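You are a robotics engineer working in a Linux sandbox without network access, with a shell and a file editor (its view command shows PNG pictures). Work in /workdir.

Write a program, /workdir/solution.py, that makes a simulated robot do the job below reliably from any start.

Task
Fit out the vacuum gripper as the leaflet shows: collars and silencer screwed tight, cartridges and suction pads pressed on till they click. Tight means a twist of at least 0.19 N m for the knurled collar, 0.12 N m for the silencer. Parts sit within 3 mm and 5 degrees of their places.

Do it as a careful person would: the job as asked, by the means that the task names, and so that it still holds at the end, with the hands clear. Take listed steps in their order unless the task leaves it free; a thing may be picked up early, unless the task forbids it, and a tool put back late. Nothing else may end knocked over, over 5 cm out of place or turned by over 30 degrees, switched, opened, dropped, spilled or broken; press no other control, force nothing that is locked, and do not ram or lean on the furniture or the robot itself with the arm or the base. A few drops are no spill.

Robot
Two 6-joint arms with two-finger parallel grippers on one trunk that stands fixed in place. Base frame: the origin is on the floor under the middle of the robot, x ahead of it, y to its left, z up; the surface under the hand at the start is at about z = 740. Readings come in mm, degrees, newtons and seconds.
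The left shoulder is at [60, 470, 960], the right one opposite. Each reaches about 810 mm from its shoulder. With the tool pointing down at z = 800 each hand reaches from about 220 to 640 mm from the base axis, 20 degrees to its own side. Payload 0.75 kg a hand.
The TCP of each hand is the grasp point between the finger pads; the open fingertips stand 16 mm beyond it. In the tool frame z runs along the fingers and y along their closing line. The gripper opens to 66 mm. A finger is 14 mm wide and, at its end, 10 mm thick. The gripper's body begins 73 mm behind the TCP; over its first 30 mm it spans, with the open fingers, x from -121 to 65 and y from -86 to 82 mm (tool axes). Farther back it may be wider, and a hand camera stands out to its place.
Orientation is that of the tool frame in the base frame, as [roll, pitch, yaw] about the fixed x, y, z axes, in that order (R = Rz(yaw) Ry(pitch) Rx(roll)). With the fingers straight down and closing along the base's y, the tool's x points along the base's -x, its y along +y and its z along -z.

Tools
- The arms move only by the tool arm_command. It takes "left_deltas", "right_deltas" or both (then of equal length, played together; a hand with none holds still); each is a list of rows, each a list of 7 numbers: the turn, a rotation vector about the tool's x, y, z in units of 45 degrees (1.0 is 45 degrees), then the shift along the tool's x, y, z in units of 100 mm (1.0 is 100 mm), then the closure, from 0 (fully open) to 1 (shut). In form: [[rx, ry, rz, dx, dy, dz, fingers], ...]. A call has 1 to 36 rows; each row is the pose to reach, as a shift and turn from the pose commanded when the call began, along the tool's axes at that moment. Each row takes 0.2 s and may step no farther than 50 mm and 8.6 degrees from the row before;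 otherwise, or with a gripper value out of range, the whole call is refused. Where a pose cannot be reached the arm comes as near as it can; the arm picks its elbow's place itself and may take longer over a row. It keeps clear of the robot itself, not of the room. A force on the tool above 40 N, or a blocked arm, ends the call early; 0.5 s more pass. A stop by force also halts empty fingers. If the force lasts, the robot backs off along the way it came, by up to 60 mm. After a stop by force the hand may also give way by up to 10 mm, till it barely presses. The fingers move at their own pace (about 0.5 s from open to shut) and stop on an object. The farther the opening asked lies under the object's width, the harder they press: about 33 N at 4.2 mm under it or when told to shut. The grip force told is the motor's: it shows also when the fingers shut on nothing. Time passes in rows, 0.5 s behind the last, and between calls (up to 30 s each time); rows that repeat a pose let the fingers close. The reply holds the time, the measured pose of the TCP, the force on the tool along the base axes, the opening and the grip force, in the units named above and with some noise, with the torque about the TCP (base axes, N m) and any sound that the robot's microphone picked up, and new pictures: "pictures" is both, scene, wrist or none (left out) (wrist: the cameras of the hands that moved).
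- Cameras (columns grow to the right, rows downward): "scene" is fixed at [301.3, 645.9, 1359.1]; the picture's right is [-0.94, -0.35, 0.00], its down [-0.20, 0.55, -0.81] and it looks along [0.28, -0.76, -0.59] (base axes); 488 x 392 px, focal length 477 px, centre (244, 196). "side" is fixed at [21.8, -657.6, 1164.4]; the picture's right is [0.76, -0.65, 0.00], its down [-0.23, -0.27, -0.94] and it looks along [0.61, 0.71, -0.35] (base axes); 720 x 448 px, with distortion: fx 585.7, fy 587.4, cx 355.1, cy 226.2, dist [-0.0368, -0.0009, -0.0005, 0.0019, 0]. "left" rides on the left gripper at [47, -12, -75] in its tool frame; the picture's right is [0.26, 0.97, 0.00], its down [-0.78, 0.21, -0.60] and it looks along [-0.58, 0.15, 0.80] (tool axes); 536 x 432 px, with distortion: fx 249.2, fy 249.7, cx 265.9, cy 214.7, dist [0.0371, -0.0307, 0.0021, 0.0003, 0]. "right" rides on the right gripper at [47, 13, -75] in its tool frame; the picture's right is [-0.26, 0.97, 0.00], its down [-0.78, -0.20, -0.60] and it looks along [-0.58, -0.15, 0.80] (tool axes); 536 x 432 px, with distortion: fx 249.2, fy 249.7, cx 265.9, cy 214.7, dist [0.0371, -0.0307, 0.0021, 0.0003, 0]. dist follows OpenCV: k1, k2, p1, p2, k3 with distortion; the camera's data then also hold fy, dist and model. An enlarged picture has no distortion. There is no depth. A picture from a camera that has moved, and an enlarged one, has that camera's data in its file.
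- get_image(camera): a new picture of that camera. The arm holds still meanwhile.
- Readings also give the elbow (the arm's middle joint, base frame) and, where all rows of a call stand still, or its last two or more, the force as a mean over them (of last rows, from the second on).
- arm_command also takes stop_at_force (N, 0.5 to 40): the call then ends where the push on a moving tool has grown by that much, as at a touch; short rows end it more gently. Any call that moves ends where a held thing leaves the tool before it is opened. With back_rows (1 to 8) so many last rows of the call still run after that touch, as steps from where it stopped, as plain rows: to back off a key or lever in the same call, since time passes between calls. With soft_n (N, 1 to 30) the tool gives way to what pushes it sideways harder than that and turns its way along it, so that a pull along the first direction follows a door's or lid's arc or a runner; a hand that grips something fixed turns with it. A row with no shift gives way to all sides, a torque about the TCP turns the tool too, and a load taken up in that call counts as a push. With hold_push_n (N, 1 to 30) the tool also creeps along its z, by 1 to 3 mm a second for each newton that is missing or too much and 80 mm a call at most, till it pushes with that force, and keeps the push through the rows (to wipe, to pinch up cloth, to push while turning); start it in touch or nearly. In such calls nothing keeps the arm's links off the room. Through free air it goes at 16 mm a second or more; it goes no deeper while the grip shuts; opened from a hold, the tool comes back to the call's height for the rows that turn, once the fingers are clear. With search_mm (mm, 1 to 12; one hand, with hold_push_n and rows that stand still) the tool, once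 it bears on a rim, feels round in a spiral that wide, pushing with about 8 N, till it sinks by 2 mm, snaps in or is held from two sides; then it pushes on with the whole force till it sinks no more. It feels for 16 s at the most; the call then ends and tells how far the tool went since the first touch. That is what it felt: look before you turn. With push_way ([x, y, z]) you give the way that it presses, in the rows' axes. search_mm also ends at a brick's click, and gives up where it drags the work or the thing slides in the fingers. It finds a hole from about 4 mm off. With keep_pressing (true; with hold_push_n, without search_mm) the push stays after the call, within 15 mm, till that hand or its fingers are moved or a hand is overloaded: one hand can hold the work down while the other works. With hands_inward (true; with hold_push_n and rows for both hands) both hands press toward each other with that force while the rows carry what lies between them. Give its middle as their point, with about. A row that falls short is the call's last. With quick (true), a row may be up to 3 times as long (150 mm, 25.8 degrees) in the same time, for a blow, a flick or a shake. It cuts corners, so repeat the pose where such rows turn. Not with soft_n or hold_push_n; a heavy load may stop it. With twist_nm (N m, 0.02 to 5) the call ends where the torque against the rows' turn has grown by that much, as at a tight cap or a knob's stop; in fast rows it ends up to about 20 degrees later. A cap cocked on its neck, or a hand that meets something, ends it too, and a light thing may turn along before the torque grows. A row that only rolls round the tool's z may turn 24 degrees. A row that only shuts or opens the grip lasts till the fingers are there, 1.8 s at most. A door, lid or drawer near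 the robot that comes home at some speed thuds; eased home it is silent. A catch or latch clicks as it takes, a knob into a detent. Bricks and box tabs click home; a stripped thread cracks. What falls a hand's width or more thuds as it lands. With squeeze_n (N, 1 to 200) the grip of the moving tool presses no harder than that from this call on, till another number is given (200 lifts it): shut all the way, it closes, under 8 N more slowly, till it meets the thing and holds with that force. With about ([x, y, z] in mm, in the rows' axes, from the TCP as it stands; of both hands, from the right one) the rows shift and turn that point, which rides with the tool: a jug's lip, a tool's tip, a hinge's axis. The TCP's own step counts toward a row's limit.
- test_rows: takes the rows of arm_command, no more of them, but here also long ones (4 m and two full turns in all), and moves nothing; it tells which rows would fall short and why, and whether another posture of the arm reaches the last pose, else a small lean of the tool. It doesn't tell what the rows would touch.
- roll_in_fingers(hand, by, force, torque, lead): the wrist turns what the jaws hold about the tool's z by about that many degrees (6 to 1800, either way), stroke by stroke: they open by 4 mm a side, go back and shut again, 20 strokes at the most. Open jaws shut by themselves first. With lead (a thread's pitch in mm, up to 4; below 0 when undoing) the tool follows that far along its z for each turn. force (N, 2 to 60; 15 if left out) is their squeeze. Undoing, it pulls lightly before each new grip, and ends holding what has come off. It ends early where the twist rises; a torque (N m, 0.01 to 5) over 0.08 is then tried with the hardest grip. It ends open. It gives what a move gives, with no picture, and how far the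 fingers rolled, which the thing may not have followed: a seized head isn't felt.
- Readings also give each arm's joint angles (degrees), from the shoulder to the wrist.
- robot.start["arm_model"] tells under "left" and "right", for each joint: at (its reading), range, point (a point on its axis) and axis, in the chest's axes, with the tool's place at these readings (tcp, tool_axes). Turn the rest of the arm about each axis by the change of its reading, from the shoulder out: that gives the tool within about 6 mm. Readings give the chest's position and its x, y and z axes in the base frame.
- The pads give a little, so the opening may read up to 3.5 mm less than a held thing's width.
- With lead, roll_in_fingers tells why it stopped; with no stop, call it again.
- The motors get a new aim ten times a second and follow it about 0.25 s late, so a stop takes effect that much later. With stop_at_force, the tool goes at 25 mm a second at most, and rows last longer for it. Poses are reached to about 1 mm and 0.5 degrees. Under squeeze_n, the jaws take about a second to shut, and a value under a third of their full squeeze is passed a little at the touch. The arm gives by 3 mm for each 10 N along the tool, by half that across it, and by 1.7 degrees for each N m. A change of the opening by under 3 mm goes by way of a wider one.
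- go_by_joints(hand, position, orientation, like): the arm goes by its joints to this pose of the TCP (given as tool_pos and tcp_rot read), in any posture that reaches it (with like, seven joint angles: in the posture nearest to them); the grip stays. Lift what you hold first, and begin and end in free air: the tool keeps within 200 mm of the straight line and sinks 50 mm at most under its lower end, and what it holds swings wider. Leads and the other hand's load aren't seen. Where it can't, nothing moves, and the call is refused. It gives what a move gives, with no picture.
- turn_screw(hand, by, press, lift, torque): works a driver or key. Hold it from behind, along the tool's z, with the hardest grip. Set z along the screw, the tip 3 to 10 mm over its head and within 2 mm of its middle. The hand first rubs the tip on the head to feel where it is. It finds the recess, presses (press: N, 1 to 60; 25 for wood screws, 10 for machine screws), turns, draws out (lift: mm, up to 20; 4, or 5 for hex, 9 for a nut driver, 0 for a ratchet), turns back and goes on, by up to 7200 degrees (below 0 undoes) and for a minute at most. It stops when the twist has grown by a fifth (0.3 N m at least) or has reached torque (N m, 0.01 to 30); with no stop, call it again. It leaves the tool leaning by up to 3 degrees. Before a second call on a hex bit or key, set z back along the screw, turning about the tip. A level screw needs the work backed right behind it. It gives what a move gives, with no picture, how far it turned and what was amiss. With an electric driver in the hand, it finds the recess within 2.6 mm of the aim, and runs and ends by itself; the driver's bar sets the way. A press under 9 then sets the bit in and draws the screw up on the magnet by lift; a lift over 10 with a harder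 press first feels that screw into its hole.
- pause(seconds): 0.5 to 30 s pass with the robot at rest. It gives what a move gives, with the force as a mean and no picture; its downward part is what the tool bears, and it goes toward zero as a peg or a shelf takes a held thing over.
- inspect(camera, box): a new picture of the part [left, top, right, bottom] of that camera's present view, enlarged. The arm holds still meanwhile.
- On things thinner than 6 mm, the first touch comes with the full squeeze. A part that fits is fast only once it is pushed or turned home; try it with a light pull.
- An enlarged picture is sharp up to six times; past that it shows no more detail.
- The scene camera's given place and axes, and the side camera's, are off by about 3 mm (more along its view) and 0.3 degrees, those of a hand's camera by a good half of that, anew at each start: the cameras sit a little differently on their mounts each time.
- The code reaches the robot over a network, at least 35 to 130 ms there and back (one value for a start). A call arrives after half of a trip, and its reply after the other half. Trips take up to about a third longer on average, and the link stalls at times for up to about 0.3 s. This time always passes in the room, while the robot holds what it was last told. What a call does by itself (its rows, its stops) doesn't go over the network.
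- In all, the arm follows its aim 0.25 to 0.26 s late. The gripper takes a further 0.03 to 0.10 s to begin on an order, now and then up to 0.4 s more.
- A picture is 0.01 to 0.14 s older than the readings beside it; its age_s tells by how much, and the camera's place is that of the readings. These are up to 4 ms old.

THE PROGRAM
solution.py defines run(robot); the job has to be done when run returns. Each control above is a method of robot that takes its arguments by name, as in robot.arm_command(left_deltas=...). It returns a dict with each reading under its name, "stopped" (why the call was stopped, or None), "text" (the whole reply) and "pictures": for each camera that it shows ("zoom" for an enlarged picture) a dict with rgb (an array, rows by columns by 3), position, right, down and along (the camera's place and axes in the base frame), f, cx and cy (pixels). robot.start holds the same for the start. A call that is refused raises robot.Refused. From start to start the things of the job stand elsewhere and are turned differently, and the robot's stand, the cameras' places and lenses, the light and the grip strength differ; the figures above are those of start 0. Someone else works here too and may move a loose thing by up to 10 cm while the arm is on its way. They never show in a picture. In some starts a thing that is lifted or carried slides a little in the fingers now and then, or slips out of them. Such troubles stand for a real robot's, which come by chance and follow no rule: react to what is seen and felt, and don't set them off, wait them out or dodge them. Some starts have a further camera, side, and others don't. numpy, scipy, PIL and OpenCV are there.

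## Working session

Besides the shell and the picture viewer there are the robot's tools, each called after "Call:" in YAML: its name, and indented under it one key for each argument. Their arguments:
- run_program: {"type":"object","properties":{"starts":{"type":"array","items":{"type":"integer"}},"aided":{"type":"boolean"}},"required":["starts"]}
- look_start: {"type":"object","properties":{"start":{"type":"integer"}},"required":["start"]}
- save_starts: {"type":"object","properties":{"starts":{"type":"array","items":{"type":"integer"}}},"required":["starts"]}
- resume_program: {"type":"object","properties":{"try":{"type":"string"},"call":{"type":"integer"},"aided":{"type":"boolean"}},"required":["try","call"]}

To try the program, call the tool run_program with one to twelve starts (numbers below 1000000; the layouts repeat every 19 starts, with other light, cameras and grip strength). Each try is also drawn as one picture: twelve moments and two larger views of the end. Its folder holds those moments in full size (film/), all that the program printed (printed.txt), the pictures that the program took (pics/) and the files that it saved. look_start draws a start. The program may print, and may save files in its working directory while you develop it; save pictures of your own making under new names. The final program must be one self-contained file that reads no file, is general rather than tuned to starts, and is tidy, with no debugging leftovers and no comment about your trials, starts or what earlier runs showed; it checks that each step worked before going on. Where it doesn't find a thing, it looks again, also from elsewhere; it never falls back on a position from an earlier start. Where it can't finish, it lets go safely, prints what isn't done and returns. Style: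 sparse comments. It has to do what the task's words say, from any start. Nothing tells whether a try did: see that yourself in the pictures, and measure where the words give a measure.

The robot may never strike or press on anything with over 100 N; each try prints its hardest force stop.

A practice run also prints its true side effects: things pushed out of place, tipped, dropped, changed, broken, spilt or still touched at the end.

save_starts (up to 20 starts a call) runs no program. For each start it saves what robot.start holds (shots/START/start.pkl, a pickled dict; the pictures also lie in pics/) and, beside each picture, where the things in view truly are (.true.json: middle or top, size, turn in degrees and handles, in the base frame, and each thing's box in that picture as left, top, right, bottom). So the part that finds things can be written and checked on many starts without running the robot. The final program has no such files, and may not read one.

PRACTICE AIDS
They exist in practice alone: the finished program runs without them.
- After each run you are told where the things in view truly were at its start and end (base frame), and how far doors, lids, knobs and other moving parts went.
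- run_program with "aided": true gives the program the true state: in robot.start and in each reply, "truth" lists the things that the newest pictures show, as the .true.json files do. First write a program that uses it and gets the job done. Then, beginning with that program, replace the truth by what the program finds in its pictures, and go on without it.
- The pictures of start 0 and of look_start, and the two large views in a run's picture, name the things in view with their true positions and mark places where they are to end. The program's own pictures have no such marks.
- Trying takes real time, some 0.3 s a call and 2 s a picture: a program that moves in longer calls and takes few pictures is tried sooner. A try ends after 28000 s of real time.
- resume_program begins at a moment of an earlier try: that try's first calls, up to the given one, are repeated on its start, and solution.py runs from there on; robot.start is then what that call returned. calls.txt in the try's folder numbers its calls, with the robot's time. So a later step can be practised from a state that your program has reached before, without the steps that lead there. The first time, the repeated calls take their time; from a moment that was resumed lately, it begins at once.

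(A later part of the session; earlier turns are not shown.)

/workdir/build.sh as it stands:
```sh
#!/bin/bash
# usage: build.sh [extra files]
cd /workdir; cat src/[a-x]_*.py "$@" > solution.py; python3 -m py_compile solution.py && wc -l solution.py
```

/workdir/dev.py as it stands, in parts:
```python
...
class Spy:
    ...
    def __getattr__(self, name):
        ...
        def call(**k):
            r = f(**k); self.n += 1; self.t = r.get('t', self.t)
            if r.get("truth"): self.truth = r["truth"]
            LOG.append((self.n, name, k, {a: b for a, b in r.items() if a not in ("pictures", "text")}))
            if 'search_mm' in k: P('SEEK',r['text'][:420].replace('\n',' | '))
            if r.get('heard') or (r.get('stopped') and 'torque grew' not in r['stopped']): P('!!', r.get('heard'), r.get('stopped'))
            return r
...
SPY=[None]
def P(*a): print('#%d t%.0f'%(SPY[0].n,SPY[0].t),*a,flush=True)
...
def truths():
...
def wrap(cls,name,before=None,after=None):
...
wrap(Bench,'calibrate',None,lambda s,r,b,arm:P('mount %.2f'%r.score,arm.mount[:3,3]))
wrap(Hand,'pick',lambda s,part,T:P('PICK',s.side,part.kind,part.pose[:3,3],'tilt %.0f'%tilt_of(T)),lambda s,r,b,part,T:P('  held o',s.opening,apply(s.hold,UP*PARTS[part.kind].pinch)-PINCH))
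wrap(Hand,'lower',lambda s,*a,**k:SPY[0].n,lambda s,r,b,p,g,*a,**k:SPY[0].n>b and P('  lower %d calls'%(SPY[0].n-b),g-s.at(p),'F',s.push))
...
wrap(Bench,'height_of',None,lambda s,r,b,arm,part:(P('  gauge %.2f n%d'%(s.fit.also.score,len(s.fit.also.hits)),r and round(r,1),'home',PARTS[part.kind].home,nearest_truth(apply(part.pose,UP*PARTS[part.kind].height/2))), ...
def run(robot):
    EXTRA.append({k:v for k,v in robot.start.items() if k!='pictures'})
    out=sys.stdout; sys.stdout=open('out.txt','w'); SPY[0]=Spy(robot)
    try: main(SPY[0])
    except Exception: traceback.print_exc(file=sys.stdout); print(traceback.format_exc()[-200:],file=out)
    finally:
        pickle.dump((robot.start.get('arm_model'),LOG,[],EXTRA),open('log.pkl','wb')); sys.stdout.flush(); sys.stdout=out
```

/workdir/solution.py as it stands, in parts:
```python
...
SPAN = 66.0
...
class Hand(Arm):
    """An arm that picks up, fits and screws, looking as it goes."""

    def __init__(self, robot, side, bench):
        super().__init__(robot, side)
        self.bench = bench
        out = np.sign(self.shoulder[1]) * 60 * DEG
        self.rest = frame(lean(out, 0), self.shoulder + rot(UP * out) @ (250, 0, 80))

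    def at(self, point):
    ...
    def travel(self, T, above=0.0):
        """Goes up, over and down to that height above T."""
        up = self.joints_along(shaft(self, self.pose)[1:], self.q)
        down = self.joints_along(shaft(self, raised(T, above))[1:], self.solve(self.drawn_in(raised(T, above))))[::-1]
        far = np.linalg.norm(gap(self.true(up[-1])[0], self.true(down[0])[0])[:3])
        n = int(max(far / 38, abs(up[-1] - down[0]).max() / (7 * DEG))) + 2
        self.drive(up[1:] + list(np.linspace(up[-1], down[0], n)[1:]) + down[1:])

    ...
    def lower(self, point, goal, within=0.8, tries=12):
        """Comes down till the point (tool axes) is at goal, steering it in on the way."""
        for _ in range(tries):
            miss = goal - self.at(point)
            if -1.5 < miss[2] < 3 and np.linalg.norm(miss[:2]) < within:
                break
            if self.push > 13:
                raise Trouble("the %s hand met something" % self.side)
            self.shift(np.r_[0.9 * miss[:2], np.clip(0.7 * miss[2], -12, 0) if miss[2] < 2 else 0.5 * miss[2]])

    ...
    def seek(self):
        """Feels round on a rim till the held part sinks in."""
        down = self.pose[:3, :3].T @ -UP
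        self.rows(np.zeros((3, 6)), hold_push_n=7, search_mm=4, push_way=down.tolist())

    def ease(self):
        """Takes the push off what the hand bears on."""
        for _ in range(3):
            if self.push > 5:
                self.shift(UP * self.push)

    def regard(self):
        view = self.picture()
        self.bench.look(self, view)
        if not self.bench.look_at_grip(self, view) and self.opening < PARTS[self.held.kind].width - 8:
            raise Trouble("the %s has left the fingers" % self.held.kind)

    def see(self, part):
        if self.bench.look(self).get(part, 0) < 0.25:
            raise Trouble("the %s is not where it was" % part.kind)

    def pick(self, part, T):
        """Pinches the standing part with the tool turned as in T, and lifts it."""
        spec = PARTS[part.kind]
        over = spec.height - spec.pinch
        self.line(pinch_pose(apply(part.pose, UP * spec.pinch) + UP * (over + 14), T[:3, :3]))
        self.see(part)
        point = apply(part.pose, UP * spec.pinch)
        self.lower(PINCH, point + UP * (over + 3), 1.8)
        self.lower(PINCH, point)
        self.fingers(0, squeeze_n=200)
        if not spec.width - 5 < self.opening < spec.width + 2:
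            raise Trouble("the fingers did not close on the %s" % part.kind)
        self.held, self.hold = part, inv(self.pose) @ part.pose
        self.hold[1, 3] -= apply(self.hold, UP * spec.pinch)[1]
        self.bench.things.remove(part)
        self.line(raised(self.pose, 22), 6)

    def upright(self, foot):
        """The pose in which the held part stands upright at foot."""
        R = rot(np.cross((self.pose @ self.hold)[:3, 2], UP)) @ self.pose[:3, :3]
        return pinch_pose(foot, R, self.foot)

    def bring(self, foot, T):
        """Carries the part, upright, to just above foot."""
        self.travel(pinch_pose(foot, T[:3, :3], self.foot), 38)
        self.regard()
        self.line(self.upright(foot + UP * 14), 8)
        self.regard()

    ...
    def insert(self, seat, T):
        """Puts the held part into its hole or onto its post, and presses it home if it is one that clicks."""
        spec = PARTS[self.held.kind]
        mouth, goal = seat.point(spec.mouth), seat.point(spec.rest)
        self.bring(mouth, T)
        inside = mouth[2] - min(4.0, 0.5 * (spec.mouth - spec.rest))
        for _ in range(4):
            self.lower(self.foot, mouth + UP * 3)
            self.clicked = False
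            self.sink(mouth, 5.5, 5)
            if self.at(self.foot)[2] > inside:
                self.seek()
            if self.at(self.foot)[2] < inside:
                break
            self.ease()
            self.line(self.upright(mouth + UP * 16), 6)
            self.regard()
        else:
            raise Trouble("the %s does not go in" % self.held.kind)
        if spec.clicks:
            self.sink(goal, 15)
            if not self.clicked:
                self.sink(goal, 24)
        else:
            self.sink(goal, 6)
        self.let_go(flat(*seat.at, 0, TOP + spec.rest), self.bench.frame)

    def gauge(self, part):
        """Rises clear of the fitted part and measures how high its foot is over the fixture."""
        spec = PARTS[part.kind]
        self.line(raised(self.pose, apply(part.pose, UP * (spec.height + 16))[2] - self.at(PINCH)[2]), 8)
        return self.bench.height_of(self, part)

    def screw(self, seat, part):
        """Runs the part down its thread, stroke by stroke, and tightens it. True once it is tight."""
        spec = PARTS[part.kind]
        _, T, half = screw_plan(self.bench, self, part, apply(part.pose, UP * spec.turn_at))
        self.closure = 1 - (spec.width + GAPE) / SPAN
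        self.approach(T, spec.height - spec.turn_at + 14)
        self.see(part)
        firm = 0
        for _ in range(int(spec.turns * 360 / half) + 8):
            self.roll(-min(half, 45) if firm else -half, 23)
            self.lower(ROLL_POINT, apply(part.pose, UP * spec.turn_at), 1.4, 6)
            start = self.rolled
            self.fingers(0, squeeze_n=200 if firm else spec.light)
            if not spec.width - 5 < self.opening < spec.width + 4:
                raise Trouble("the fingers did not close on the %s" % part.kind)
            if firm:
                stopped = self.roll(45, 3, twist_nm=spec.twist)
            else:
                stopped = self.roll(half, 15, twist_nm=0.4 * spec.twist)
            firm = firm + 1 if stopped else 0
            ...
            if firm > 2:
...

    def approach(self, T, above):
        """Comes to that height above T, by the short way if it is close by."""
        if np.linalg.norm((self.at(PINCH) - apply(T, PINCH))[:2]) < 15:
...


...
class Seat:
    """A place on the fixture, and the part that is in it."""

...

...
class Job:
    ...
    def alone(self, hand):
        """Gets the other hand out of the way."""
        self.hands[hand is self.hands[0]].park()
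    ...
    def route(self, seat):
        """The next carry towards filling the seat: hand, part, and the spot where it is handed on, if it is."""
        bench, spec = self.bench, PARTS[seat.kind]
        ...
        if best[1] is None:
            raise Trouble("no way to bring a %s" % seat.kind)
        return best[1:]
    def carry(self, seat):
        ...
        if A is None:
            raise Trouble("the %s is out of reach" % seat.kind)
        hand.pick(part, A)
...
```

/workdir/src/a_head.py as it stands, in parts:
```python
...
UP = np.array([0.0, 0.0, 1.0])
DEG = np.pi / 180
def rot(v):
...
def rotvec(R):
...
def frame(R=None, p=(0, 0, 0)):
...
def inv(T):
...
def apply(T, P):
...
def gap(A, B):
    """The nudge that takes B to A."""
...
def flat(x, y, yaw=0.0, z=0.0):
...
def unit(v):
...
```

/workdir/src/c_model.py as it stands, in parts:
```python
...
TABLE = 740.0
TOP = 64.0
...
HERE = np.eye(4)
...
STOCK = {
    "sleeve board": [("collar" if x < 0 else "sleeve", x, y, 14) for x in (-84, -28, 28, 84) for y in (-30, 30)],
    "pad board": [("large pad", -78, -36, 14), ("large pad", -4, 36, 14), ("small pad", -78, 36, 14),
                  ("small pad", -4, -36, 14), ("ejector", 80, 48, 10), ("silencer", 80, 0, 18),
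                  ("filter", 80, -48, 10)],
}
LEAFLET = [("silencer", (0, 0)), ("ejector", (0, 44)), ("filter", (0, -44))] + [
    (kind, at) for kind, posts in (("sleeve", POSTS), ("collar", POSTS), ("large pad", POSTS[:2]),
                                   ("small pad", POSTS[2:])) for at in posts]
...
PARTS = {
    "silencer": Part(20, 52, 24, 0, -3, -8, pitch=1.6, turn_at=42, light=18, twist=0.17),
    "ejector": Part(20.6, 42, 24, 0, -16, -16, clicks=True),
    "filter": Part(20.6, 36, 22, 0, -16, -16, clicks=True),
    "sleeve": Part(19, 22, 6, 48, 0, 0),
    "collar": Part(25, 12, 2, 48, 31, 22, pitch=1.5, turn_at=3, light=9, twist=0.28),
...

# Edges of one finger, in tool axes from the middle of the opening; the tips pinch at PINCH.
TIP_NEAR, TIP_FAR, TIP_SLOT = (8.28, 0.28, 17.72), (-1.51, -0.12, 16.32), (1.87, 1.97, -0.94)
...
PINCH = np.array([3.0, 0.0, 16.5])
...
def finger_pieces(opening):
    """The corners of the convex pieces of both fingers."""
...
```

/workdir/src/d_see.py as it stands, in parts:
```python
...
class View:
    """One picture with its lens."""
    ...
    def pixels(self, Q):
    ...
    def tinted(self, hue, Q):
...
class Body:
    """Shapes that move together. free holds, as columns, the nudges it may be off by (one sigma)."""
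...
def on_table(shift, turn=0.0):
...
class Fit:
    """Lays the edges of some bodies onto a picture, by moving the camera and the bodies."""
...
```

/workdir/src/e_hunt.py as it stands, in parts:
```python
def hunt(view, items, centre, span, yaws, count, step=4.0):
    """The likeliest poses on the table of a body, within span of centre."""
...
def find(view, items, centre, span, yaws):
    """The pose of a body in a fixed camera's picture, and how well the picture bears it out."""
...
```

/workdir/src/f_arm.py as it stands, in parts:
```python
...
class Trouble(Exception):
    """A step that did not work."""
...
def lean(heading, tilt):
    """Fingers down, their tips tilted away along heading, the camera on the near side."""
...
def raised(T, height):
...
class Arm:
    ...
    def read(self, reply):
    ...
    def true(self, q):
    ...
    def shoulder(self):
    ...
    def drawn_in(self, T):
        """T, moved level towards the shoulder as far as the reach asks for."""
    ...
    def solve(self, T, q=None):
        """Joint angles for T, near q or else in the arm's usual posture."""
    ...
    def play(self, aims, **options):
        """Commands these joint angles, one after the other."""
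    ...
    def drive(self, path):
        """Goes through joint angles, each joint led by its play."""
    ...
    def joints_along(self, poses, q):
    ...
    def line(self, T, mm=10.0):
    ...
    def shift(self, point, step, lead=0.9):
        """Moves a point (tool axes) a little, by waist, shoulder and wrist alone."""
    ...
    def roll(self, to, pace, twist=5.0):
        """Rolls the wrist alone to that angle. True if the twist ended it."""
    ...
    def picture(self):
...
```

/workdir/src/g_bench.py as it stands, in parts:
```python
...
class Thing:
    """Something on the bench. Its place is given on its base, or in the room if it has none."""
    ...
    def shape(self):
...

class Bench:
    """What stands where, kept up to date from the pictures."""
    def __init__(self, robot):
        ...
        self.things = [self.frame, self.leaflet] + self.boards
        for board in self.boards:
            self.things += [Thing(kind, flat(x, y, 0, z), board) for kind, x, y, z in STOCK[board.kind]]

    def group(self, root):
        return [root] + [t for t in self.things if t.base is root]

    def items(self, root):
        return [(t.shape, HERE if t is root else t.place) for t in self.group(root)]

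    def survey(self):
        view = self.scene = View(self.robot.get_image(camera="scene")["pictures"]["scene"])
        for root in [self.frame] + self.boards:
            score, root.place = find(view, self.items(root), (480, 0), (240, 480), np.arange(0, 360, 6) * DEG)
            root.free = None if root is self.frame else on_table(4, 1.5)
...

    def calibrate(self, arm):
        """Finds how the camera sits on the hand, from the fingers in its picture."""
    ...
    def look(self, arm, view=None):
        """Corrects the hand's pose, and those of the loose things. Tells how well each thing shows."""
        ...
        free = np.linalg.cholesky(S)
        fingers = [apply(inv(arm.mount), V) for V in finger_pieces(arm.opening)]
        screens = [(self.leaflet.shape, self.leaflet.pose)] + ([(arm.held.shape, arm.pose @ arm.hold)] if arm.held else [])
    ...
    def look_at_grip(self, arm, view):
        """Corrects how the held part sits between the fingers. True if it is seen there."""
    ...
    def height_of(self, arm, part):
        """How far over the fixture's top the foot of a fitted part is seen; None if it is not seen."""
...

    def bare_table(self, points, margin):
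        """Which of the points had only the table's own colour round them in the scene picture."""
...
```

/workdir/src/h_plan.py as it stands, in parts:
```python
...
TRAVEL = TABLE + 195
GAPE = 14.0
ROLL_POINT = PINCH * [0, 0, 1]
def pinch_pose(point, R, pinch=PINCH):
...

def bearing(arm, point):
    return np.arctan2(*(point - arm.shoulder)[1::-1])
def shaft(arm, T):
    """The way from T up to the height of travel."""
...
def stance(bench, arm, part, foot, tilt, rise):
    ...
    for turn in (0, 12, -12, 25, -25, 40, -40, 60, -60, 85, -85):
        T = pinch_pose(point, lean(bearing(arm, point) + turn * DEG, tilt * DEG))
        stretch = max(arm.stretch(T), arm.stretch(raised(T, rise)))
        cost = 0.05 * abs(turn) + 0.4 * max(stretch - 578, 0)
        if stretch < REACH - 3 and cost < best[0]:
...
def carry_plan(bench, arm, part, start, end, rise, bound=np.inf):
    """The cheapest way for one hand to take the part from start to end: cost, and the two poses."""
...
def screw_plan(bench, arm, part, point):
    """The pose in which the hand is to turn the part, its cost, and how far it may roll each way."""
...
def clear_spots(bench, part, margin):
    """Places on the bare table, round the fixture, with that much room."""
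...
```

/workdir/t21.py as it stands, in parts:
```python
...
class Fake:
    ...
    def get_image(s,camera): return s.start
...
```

View /workdir/v/m.png

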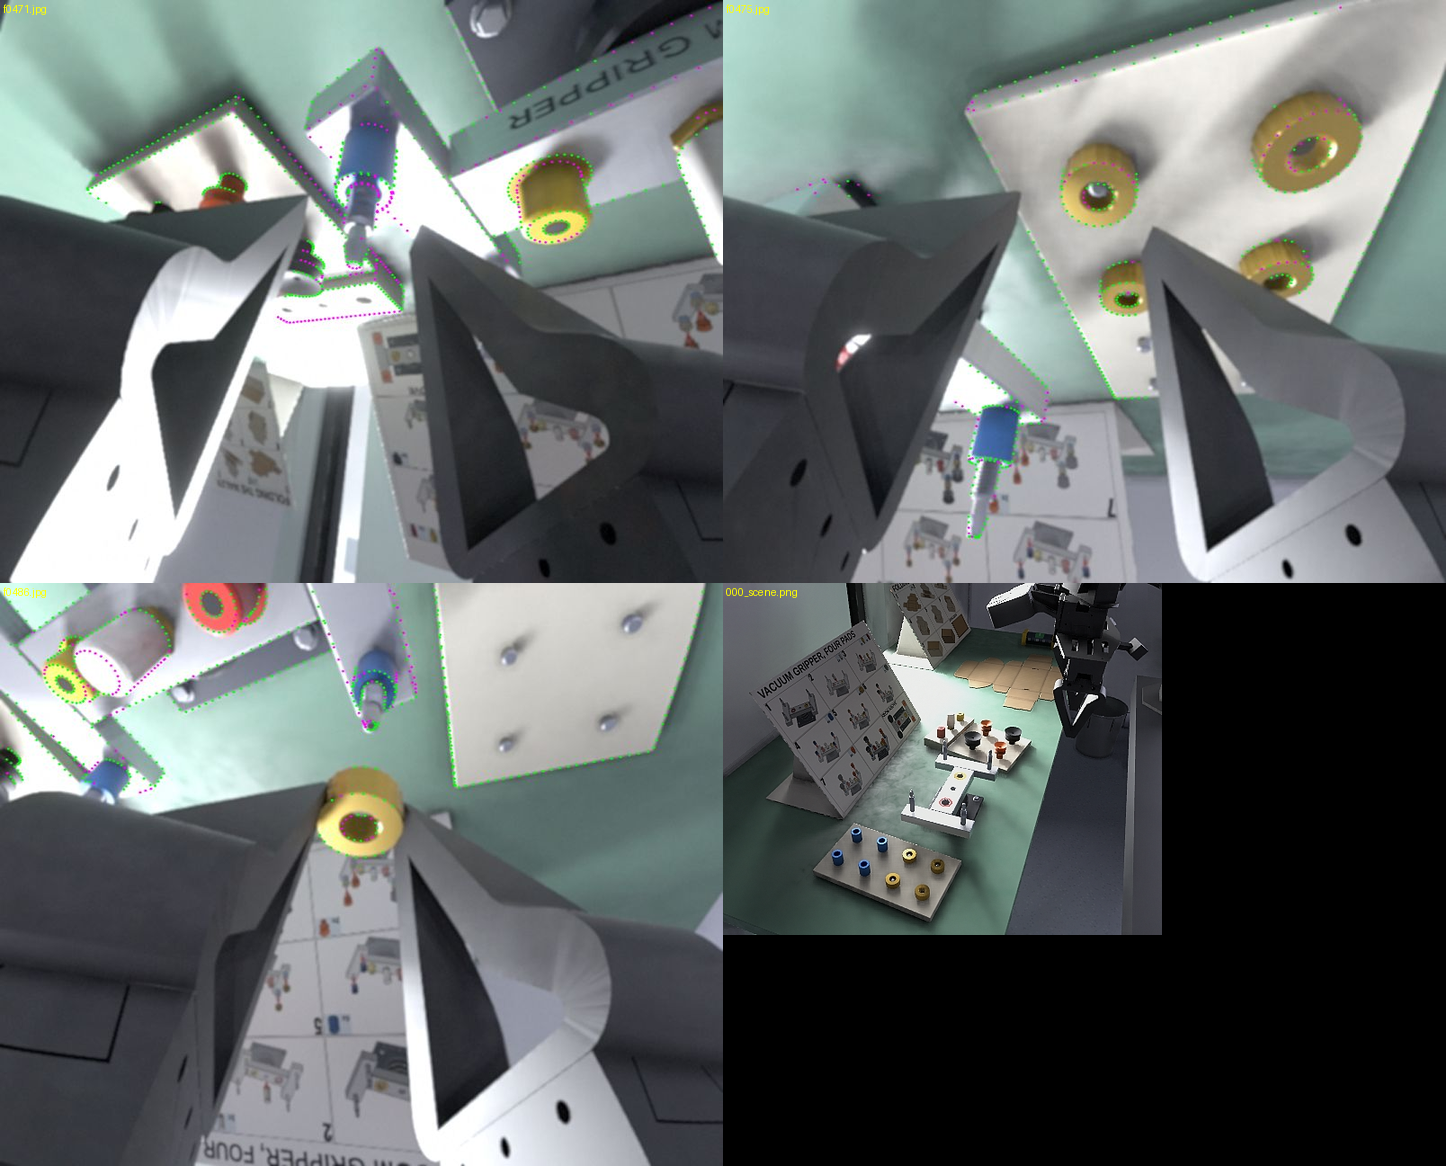

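```bash
cd /workdir; cp -r src src_013; cat > src/i_hand.py <<'E'
# ---------------------------------------------------------------- handling

class Hand(Arm):
    """An arm that picks up, fits and screws, looking as it goes."""

    def __init__(self, robot, side, bench):
        super().__init__(robot, side)
        self.bench = bench
        out = np.sign(self.shoulder[1]) * 60 * DEG
        self.rest = frame(lean(out, 0), self.shoulder + rot(UP * out) @ (250, 0, 80))

    def at(self, point):
        return apply(self.pose, point)

    @property
    def foot(self):
        return self.hold[:3, 3]

    def grips(self, part):
        return -6 < self.opening - PARTS[part.kind].width < 4

    def gape(self, part):
        self.closure = 1 - (PARTS[part.kind].width + GAPE) / SPAN

    def travel(self, T, above=0.0):
        """Goes up, over and down to that height above T."""
        up = self.joints_along(shaft(self, self.pose)[1:], self.q)
        down = self.joints_along(shaft(self, raised(T, above))[1:], self.solve(self.drawn_in(raised(T, above))))[::-1]
        far = np.linalg.norm(gap(self.true(up[-1])[0], self.true(down[0])[0])[:3])
        n = int(max(far / 38, abs(up[-1] - down[0]).max() / (7 * DEG))) + 2
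        self.drive(up[1:] + list(np.linspace(up[-1], down[0], n)[1:]) + down[1:])

    def park(self):
        if np.linalg.norm(gap(self.pose, self.rest)[:3]) > 50:
            self.travel(self.rest)

    def approach(self, T, above):
        """Comes to that height above T, by the short way if it is close by."""
        if np.linalg.norm((self.at(PINCH) - apply(T, PINCH))[:2]) < 15:
            self.line(raised(self.pose, max(apply(T, PINCH)[2] + above + 12 - self.at(PINCH)[2], 0)))
            self.line(raised(T, above + 12))
        else:
            self.travel(T, above + 25)
            self.bench.look(self)
        self.line(raised(T, above))

    def lower(self, point, goal, within=0.8, tries=12):
        """Comes down till the point (tool axes) is at goal, steering it in on the way."""
        for _ in range(tries):
            miss = goal - self.at(point)
            if miss[2] > -1.2 and miss[2] < 3 and np.linalg.norm(miss[:2]) < within:
                break
            if self.push > 7 and miss[2] > -4:
                break
            if self.push > 13:
                raise Trouble("the %s hand met something" % self.side)
            self.shift(point, np.r_[0.9 * miss[:2], np.clip(0.7 * miss[2], -12, 0) if miss[2] < 2 else 0.5 * miss[2]])

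    def lift(self, height):
        """Rises plumb, in short steps."""
        goal = self.at(PINCH) + UP * height
        for _ in range(int(height / 5) + 2):
            miss = goal - self.at(PINCH)
            if miss[2] > 3:
                self.shift(PINCH, np.r_[0.8 * miss[:2], min(miss[2], 6 if miss[2] > height - 10 else 14)], 1.0)

    def sink(self, goal, force, past=4.0):
        """Lowers the held part till it pushes that hard, clicks, or is that far past goal."""
        for _ in range(26):
            miss = goal - self.at(self.foot)
            if self.push > force or miss[2] > past or self.clicked:
                break
            if self.push < 5:
                self.shift(self.foot, np.r_[0.6 * miss[:2], np.clip(0.4 * miss[2], -8, -2.5)])
            else:
                self.shift(self.foot, -3.5 * UP, 0)

    def seek(self):
        """Feels round on a rim till the held part sinks in."""
        down = self.pose[:3, :3].T @ -UP
        self.play([self.aim] * 3, hold_push_n=7, search_mm=4, push_way=down.tolist())

    def ease(self):
        """Takes the push off what the hand bears on."""
        if self.push > 4:
            self.play([(self.aim + self.q) / 2, self.q])
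        for _ in range(3):
            if self.push > 5:
                self.shift(PINCH, UP * self.push, 0)

    def regard(self):
        view = self.picture()
        self.bench.look(self, view)
        if not self.bench.look_at_grip(self, view) and not self.grips(self.held):
            raise Trouble("the %s has left the fingers" % self.held.kind)

    def see(self, part):
        if self.bench.look(self).get(part, 0) < 0.25:
            self.bench.lose(part)
            raise Trouble("the %s is not where it was" % part.kind)

    def pinch(self, part, T):
        """Comes down on the part, with the tool turned as in T, and shuts the fingers on it."""
        spec = PARTS[part.kind]
        over = spec.height - spec.pinch
        self.line(pinch_pose(apply(part.pose, UP * spec.pinch) + UP * (over + 14), T[:3, :3]))
        self.see(part)
        point = apply(part.pose, UP * spec.pinch)
        point[2] = max(point[2], part.pose[2, 3] + tip_depth(T) + 0.5)
        self.lower(PINCH, point + UP * (over + 3), 1.8)
        self.lower(PINCH, point)
        self.ease()
        self.fingers(0, squeeze_n=200)
        if not self.grips(part):
            self.bench.lose(part)
            raise Trouble("the fingers did not close on the %s" % part.kind)
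        self.held, self.hold = part, inv(self.pose) @ part.pose
        self.hold[1, 3] -= apply(self.hold, UP * spec.pinch)[1]
        self.bench.things.remove(part)
        self.clicked = False

    def upright(self, foot):
        """The pose in which the held part stands upright at foot."""
        R = rot(np.cross((self.pose @ self.hold)[:3, 2], UP)) @ self.pose[:3, :3]
        return pinch_pose(foot, R, self.foot)

    def bring(self, foot, T):
        """Carries the part, upright, to just above foot."""
        self.travel(pinch_pose(foot, T[:3, :3], self.foot), 38)
        self.regard()
        self.line(self.upright(foot + UP * 14), 8)
        self.regard()

    def let_go(self, place, base=None):
        part = self.held
        self.ease()
        self.held = None
        self.bench.put(part, place, base)
        self.fingers(PARTS[part.kind].width + GAPE)

    def set_down(self, foot, T):
        self.bring(foot, T)
        self.lower(self.foot, foot + UP * 3, 3)
        self.sink(foot, 5.5)
        self.let_go(frame(None, self.at(self.foot) * [1, 1, 0] + UP * TABLE))

    def insert(self, seat, T):
        """Puts the held part into its hole or onto its post."""
        spec = PARTS[seat.kind]
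        mouth = seat.point(spec.mouth)
        inside = mouth[2] - min(4.0, 0.5 * (spec.mouth - spec.rest))
        self.bring(mouth, T)
        for _ in range(4):
            self.lower(self.foot, mouth + UP * 3)
            self.clicked = False
            self.sink(mouth, 5.5, 5)
            if self.at(self.foot)[2] > inside and not self.clicked:
                self.seek()
            if self.at(self.foot)[2] < inside or self.clicked:
                return
            self.ease()
            self.lift(16)
            self.regard()
            self.line(self.upright(mouth + UP * 12), 6)
            self.regard()
        raise Trouble("the %s does not go in" % seat.kind)

    def press(self, seat):
        """Takes the held part down to where it rests, or till it clicks, and lets go."""
        spec = PARTS[seat.kind]
        self.sink(seat.point(spec.rest), 26 if spec.clicks else 6, 8 if spec.clicks else 4)
        seat.part = self.held
        self.let_go(flat(*seat.at, 0, TOP + spec.rest), self.bench.frame)

    def gauge(self, part):
        """Rises clear of the fitted part and measures how high its foot is over the fixture."""
        spec = PARTS[part.kind]
        self.line(raised(self.pose, apply(part.pose, UP * (spec.height + 16))[2] - self.at(PINCH)[2]), 8)
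        return self.bench.height_of(self, part)

    def screw(self, part):
        """Runs the part down its thread, stroke by stroke, and tightens it. True once it is tight."""
        spec = PARTS[part.kind]
        _, T, half = screw_plan(self.bench, self, part, apply(part.pose, UP * spec.turn_at))
        self.gape(part)
        self.approach(T, spec.height - spec.turn_at + 14)
        self.see(part)
        firm = 0
        for stroke in range(int(spec.turns * 360 / half) + 8):
            if stroke:
                self.roll(-min(half, 45) if firm else -half, 23)
            self.lower(ROLL_POINT, apply(part.pose, UP * spec.turn_at), 1.4, 6)
            start = self.rolled
            self.fingers(0, squeeze_n=200 if firm else spec.light)
            if not self.grips(part):
                raise Trouble("the fingers did not close on the %s" % part.kind)
            stopped = self.roll(45, 3, spec.twist) if firm else self.roll(half, 15, 0.4 * spec.twist)
            firm = firm + 1 if stopped else 0
            part.place[2, 3] = max(part.place[2, 3] - (self.rolled - start) / 380 * spec.pitch, TOP + spec.home)
            self.fingers(spec.width + GAPE - 2)
            if firm > 2:
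                break
        self.roll(0, 23)
        return firm > 2

    def withdraw(self):
        """Backs off upward after a mishap. It keeps a part that it still holds."""
        self.ease()
        self.play([self.aim])
        if self.held and not self.grips(self.held):
            self.held.place, self.held.base = self.pose @ self.hold, None
            self.bench.lose(self.held)
            self.held = None
        if not self.held and self.closure == 1 and self.opening > 5:
            self.fingers(self.opening + GAPE)
        if self.at(PINCH)[2] < TRAVEL - 30:
            self.lift(25)
            self.line(raised(self.pose, TRAVEL - self.at(PINCH)[2]), 20)

E
python3 - <<'E'
s=open('/workdir/src/h_plan.py').read()
s=s.replace('''def bearing(arm, point):''','''def tip_depth(T):
    """How far the fingertips' lowest corner lies under the point where they pinch."""
    return max(-T[2, :3] @ (np.multiply(tip, (1, 0, 1)) - PINCH) for tip in (TIP_NEAR, TIP_FAR))


def bearing(arm, point):''')
s=s.replace('''        T = pinch_pose(point, lean(bearing(arm, point) + turn * DEG, tilt * DEG))
''','''        T = pinch_pose(point, lean(bearing(arm, point) + turn * DEG, tilt * DEG))
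        T = raised(T, max(tip_depth(T) + 1.0 - spec.pinch, 0))
''')
open('/workdir/src/h_plan.py','w').write(s)

s=open('/workdir/src/g_bench.py').read()
s=s.replace('''        for board in self.boards:
            self.things += [Thing(kind, flat(x, y, 0, z), board) for kind, x, y, z in STOCK[board.kind]]
''','''        for board in self.boards:
            self.things += [Thing(kind, flat(x, y, 0, z), board) for kind, x, y, z in STOCK[board.kind]]
        self.lost = []

    def put(self, part, place, base=None):
        part.place, part.base, part.free = place, base, None if base else on_table(2.5)[:, :2]
        self.things.append(part)

    def lose(self, part):
        if part in self.things:
            self.things.remove(part)
        self.lost.append(part)
''')
s=s.replace('''    def calibrate(self, arm):''','''    def follow_boards(self):
        """Looks whether a board has been moved."""
        view = self.scene = View(self.robot.get_image(camera="scene")["pictures"]["scene"])
        for board in self.boards:
            yaws = rotvec(board.place[:3, :3])[2] + np.arange(-48, 49, 4) * DEG
            score, place = find(view, self.items(board), board.place[:2, 3], (130, 130), yaws)
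            if score > 0.3:
                board.place, board.free = place, on_table(4, 1.5)

    def calibrate(self, arm):''')
s=s.replace('''    def bare_table(self, points, margin):''','''    def close_up(self, point):
        """An enlarged scene picture round a point."""
        view = self.scene
        middle = np.clip(view.pixels(apply(inv(view.pose), [point]))[0], (100, 75), view.size - (100, 75))
        box = np.r_[middle - (100, 75), middle + (100, 75)].astype(int).tolist()
        return View(self.robot.inspect(camera="scene", box=box)["pictures"]["zoom"])

    def level(self, point):
        """The height of the surface under a point."""
        tops = [TABLE]
        for thing in [self.frame] + self.boards:
            p = apply(inv(thing.pose), point)[:2]
            tops += [TABLE + b[5] for b in thing.shape.boxes if (b[:2] < p).all() and (p < b[3:5]).all()]
        return max(tops)

    def sightings(self, view, part, centre, span, fingers=()):
        """The poses in which the picture may show a stray part, each with its score."""
        eye, middle, found = view.pose[:3, 3], UP * PARTS[part.kind].height / 2, []
        for rest, yaws in resting_ways(part.kind):
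            for pose in hunt(view, [(part.shape, rest)], centre, (span, span), yaws, 8, 2.5):
                for height in (0, 8, 14, 26, TOP):
                    foot = pose[:3, 3] + (eye - pose[:3, 3]) * height / (eye[2] - TABLE)
                    if abs(self.level(foot) - foot[2]) < 2:
                        T = frame(pose[:3, :3], foot) @ rest
                        if not self.taken(view, apply(T, middle)):
                            found.append(self.match(view, part, T, on_table(3, 8 * (len(yaws) > 1)), fingers))
        return found

    def taken(self, view, point):
        """Whether a known part shows at that point of the picture."""
        eye = view.pose[:3, 3]
        rays = [apply(t.pose, UP * PARTS[t.kind].height / 2) - eye for t in self.things if t.kind in PARTS]
        return any(np.linalg.norm(np.cross(ray, unit(point - eye))) < 12 for ray in rays)

    def match(self, view, part, pose, free, fingers=()):
        """How well the picture shows the part near that pose, and the pose that it shows."""
        screens = [(t.shape, t.pose) for t in self.things]
        body = Body(pose, [(part.shape, HERE)], free)
        fit = Fit(view, view.pose, np.zeros((6, 0)), [body], screens, fingers).run(0)
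        tints = [view.tinted(hue, apply(inv(view.pose) @ fit.poses[0], [p]))[0] for hue, p in part.shape.tints]
        return fit.score * min(len(fit.hits) / 40, 1) + 0.4 * (np.mean(tints) - 0.8 if tints else 0), fit.poses[0]

    def bare_table(self, points, margin):''')
open('/workdir/src/g_bench.py','w').write(s)

s=open('/workdir/src/c_model.py').read()
s=s.replace('''# Edges of one finger''','''
def resting_ways(kind):
    """The poses in which a fallen part can lie on a level surface, each with the headings that differ."""
    spec = PARTS[kind]
    ways = [(HERE, [0.0])]
    if kind not in ("sleeve", "collar"):
        ways.append((frame(rot((np.pi, 0, 0)), UP * spec.height), [0.0]))
    lying = frame(rot((0, np.pi / 2, 0)), (-spec.height / 2, 0, spec.width / 2))
    return ways + [(lying, np.arange(0, 180 * len(ways), 15) * DEG)]


# Edges of one finger''')
open('/workdir/src/c_model.py','w').write(s)
E
cat > src/j_job.py <<'E'
# ---------------------------------------------------------------- the job

RELAY_COST = 36.0


class Seat:
    """A place on the fixture, and the part that is in it."""

    def __init__(self, bench, kind, at):
        self.bench, self.kind, self.at = bench, kind, at
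        self.part, self.done = None, False

    def point(self, height):
        return apply(self.bench.frame.pose, (*self.at, TOP + height))

    def goal(self, spot=None):
        """Where a part's foot is to go, and how far it has to come straight down."""
        spec = PARTS[self.kind]
        return (self.point(spec.rest), spec.mouth - spec.rest + 14) if spot is None else (spot, 14)


class Job:
    def __init__(self, robot):
        self.robot, self.bench = robot, Bench(robot)
        self.hands = [Hand(robot, side, self.bench) for side in ("left", "right")]
        self.seats = [Seat(self.bench, kind, at) for kind, at in LEAFLET]
        self.load, self.mistaken = None, []

    def alone(self, hand):
        """Gets the other hand out of the way."""
        self.hands[hand is self.hands[0]].park()
        return hand

    def nearest(self, point):
        return min(self.hands, key=lambda hand: np.linalg.norm(hand.shoulder - point))

    def prepare(self):
        for hand in self.hands:
            hand.travel(hand.rest)
        self.bench.survey()
        for hand in self.hands:
            self.bench.calibrate(hand)
        for hand in self.hands[::-1]:
            self.alone(hand)
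            for back, turn, tilt in ((40, 25, 20), (15, -15, 12)):
                middle = apply(self.bench.frame.pose, (0, 0, 190))
                R = lean(bearing(hand, middle) + turn * DEG, tilt * DEG)
                hand.travel(pinch_pose(middle + back * unit((hand.shoulder - middle) * [1, 1, 0]), R))
                self.bench.look(hand)

    def route(self, seat):
        """The next carry towards filling the seat: hand, part, and the spot where it is handed on, if it is."""
        bench, (end, rise) = self.bench, seat.goal()
        parts = [t for t in bench.things if t.kind == seat.kind and t.base is not bench.frame]
        parts = [t for t in parts if t.base is None] or parts
        if not parts:
            raise Trouble("no %s is to be found" % seat.kind)
        best = (np.inf, None, None, None)
        for hand in self.hands:
            for part in parts:
                cost, A, _ = carry_plan(bench, hand, part, part.pose[:3, 3], end, rise, best[0])
                if A is not None:
                    best = (cost, hand, part, None)
        if best[0] > RELAY_COST:
            taker = self.nearest(end)
            giver, part = min(((h, t) for h in self.hands for t in parts),
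                              key=lambda pair: np.linalg.norm(pair[0].shoulder - pair[1].pose[:3, 3]))
            spots = sorted(clear_spots(bench, part, PARTS[seat.kind].width / 2 + 16),
                           key=lambda p: max(np.linalg.norm(h.shoulder - p) for h in (giver, taker)))
            for spot in spots[:12]:
                cost, A, _ = carry_plan(bench, taker, part, spot, end, rise, best[0] - RELAY_COST + 15)
                if A is not None:
                    more, A, _ = carry_plan(bench, giver, part, part.pose[:3, 3], spot, 14)
                    best = min(best, (RELAY_COST + 0.5 * (cost + more), giver, part, spot), key=first)
        if best[1] is None:
            raise Trouble("no way to bring a %s" % seat.kind)
        return best[1:]

    def grasp(self, hand, part, end, rise):
        """Has the hand pinch the part so that it can take it to end. Gives the pose to end in."""
        spec = PARTS[part.kind]
        self.alone(hand).gape(part)
        for looked in (False, True):
            _, A, B = carry_plan(self.bench, hand, part, part.pose[:3, 3], end, rise)
            if A is None:
                raise Trouble("the %s is out of reach" % part.kind)
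            if not looked:
                hand.travel(A, spec.height - spec.pinch + 45)
                hand.see(part)
        hand.pinch(part, A)
        return B

    def fetch(self, seat):
        hand, part, spot = self.route(seat)
        self.load = hand, spot, self.grasp(hand, part, *seat.goal(spot))
        hand.lift(22)

    def deliver(self, seat):
        hand, spot, T = self.load
        if not hand.grips(hand.held):
            raise Trouble("the %s has left the fingers" % seat.kind)
        if spot is None:
            hand.insert(seat, T)
            hand.press(seat)
            self.check(seat, hand, hand.clicked)
        else:
            hand.set_down(spot, T)

    def press_again(self, seat):
        """Grips a part that has not gone all the way and takes it farther."""
        part, end = seat.part, seat.part.pose[:3, 3]
        hand = min(self.hands, key=lambda hand: carry_plan(self.bench, hand, part, end, end, 14)[0])
        self.grasp(hand, part, end, 14)
        hand.press(seat)
        self.check(seat, hand, hand.clicked)

    def tighten(self, seat):
        point = apply(seat.part.pose, UP * PARTS[seat.kind].turn_at)
        cost, hand = min(((screw_plan(self.bench, h, seat.part, point)[0], h) for h in self.hands), key=first)
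        if not np.isfinite(cost):
            raise Trouble("the %s is out of reach" % seat.kind)
        self.check(seat, hand, self.alone(hand).screw(seat.part))

    def check(self, seat, hand, felt):
        """Judges a step by the click or twist that was felt, and by the height at which the part is seen."""
        spec = PARTS[seat.kind]
        height = hand.gauge(seat.part)
        if height is None:
            seat.done = felt
            if not felt:
                self.bench.lose(seat.part)
                raise Trouble("the %s is not seen in its place" % seat.kind)
        else:
            seat.done = height < spec.home + (5.5 if felt else 2.5) and (felt or not spec.pitch)
            seat.part.place[2, 3] = TOP + (spec.home if seat.done else height)

    def views(self, point):
        """Pictures to look for a stray in, from the scene camera and then from the hands."""
        around = [point + 230 * rot(UP * a * DEG)[0] for a in range(0, 360, 60)]
        for p in [point] + around:
            yield self.bench.close_up(p), p, 160, ()
        for p in [point] + around[::2] + around[1::2]:
            p = (p + point) / 2
            hand = self.alone(self.nearest(p))
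            hand.closure = 0.0
            hand.travel(pinch_pose(p * [1, 1, 0] + UP * (TRAVEL + 15), lean(bearing(hand, p), 0)))
            view = hand.picture()
            self.bench.look(hand, view)
            view.pose = hand.pose @ hand.mount
            yield view, p, 90, finger_screens(hand)

    def search(self, part, seat):
        """Finds a part again: on a pin or in a hole, or wherever it has come to lie."""
        bench, spec = self.bench, PARTS[part.kind]
        places = [(b, flat(x, y, 0, z)) for b in bench.boards for kind, x, y, z in STOCK[b.kind] if kind == part.kind]
        if part.kind == seat.kind:
            places.append((bench.frame, flat(*seat.at, 0, TOP + spec.rest)))
        for view, centre, span, fingers in self.views(part.pose[:3, 3] * [1, 1, 0] + UP * TABLE):
            found = [(score, pose, None) for score, pose in bench.sightings(view, part, centre, span, fingers)]
            for base, place in places:
                if not bench.taken(view, apply(base.pose @ place, UP * spec.height / 2)):
                    score, _ = bench.match(view, part, base.pose @ place, np.eye(6)[:, :3] * 3, fingers)
                    found.append((score + 0.08, place, base))
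            score, place, base = max(found, key=first, default=(0, None, None))
            if score > 0.55:
                bench.put(part, place, base)
                if base is bench.frame:
                    seat.part = part
                return

    def recover(self, seat):
        """Backs off, and finds out where things are now."""
        for hand in self.hands:
            hand.withdraw()
        if not any(hand.held for hand in self.hands):
            for hand in self.hands:
                hand.park()
            self.bench.follow_boards()
            while self.bench.lost:
                part = self.bench.lost.pop()
                if part is seat.part:
                    seat.part = None
                self.search(part, seat)

    def step(self, seat):
        spec = PARTS[seat.kind]
        if any(hand.held for hand in self.hands) and not seat.part:
            self.deliver(seat)
        elif not seat.part:
            self.fetch(seat)
        elif spec.pitch:
            self.tighten(seat)
        else:
            self.press_again(seat)

    def fill(self, seat):
        mishaps, upset = 0, False
        for _ in range(20):
            try:
                if upset:
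                    self.recover(seat)
                    upset = False
                self.step(seat)
            except (Trouble, self.robot.Refused) as why:
                self.report(why)
                mishaps, upset = mishaps + 1, True
            if seat.done or mishaps > 6:
                break

    def report(self, why):
        print("trying again:", why)

E
python3 - <<'E'
s=open('/workdir/src/g_bench.py').read()
s=s.replace("[apply(inv(arm.mount), V) for V in finger_pieces(arm.opening)]","finger_screens(arm)")
s=s.replace('''class Bench:''','''def finger_screens(arm):
    return [apply(inv(arm.mount), V) for V in finger_pieces(arm.opening)]


class Bench:''')
open('/workdir/src/g_bench.py','w').write(s)
s=open('/workdir/dev.py').read()
s=s.replace("wrap(Hand,'pick',","wrap(Hand,'pinch',")
s=s.replace("P('SEEK',r['text'][:420].replace('\\n',' | '))","P('SEEK',r['text'][-200:].replace('\\n',' | '))")
s=s.replace("def run(robot):",'''wrap(Hand,'lift',lambda s,h:(SPY[0].n,s.at(PINCH)),lambda s,r,b,h:P('  lift %d calls'%(SPY[0].n-b[0]),s.at(PINCH)-b[1],'o',s.opening))
def _rep(s,why):
    P('TROUBLE',why,[f.name for f in traceback.extract_tb(sys.exc_info()[2]) if f.name!='g'][2:])
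Job.report=_rep
wrap(Job,'search',lambda s,part,seat:P('SEARCH',part.kind,part.pose[:3,3]),lambda s,r,b,part,seat:P('  found' if part in s.bench.things else '  NOT found',part.pose[:3,3],part.pose[:3,2],part.base and part.base.kind,[(t['centre'],t['tilt']) for t in truths() if part.kind.split()[0] in t['name']]))
wrap(Bench,'sightings',None,lambda s,r,b,*a:P('  sightings',[(round(sc,2),T[:3,3].round().tolist(),round(T[2,2])) for sc,T in sorted(r,key=first)[::-1][:4]]))
wrap(Bench,'follow_boards',lambda s:[b.pose for b in s.boards],lambda s,r,old:P('boards moved',[gap(b.pose,o)[[0,1,5]]*[1,1,57] for b,o in zip(s.boards,old)]))
def run(robot):''')
open('/workdir/dev.py','w').write(s)
E
cat > e9.py <<'E'
def main(robot):
    job=Job(robot); job.prepare(); bench=job.bench
    for k,seat in enumerate(job.seats):
        P('=====',seat.kind,seat.at)
        if all(s.done for s in job.seats[:k] if s.at==seat.at): job.fill(seat)
        P('done',seat.done)
    for h in job.hands: h.withdraw(); h.park()
    robot.get_image(camera='scene')
    P('END',[s.kind for s in job.seats if not s.done])
E
./build.sh dev.py e9.py; cat lib.py; python3 t21.py 0 7 15
```

```text
1581 solution.py
import glob,pickle,json,time,sys
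from mont import mont
for f in sorted(glob.glob('/workdir/src/[a-x]_*.py')): exec(compile(open(f).read(),f,'exec'))
np.set_printoptions(precision=2, suppress=True, linewidth=200)
def yaw_of(T): return np.arctan2(T[1,0],T[0,0])/DEG
def overlay(view,eye,solids,k=1,gamma=.7):
    f=Fit(view,eye,np.zeros((6,0)),[Body(T,[(s,np.eye(4))]) for s,T in solids]); f.sample()
    im=cv2.resize((255*(view.rgb/255.)**gamma).astype(np.uint8),None,fx=k,fy=k,interpolation=cv2.INTER_CUBIC)
    for u in f.flow()[0]: cv2.circle(im,tuple(np.round(((u+.5)*k-.5)*16).astype(int)),10,(255,0,255),-1,cv2.LINE_AA,4)
    return im
0 67s sil r24 Sl14/140 | eje r12(-110,0)l12 | fil r18 | sle l15 | sle l12 | sle l18(-110,-45)r21 | sle l27 | col l15 Sl9/140 | col l0 Sl0/140 | col l0(-110,0)r21 Sr14/140 | col l27 Sr0/140 | lar r0(-110,-30)l15 | lar r3(-110,-15)l0 | sma r21 | sma r3
7 42s sil r0 Sl0/140 | eje r0 | fil r0 | sle l0 | sle l0 | sle l33 | sle l18 | col l0 Sl0/140 | col l0 Sl0/140 | col l33 Sr0/140 | col l18 Sr0/140 | lar r18 | lar r6 | sma r0 | sma r0
15 22s sil r0 Sr0/140 | eje r0 | fil r0 | sle r9 | sle l0 | sle r18 | sle r30 | col r0 Sr0/140 | col l0 Sl0/140 | col r0 Sr0/140 | col r15 Sr0/140 | lar r0 | lar r0 | sma r0 | sma r0
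```

```bash
cd /workdir; python3 - <<'E'
s=open('src/j_job.py').read()
s=s.replace('''        self.grasp(hand, part, end, 14)
        hand.press(seat)''','''        self.load, seat.part = (hand, None, self.grasp(hand, part, end, 14)), None
        hand.press(seat)''')
s=s.replace("if any(hand.held for hand in self.hands) and not seat.part:","if any(hand.held for hand in self.hands):")
s=s.replace('''                    score, _ = bench.match(view, part, base.pose @ place, np.eye(6)[:, :3] * 3, fingers)
                    found.append((score + 0.08, place, base))
''','''                    score, pose = bench.match(view, part, base.pose @ place, np.eye(6)[:, :3] * 3, fingers)
                    off = pose[2, 3] - TABLE - place[2, 3] if base is bench.frame else 0
                    found.append((score + 0.08, raised(place, off), base))
''')
s=s.replace("self.load, self.mistaken = None, []","self.load = None")
open('src/j_job.py','w').write(s)
E
./build.sh dev.py e9.py
```

```text
1582 solution.py
```

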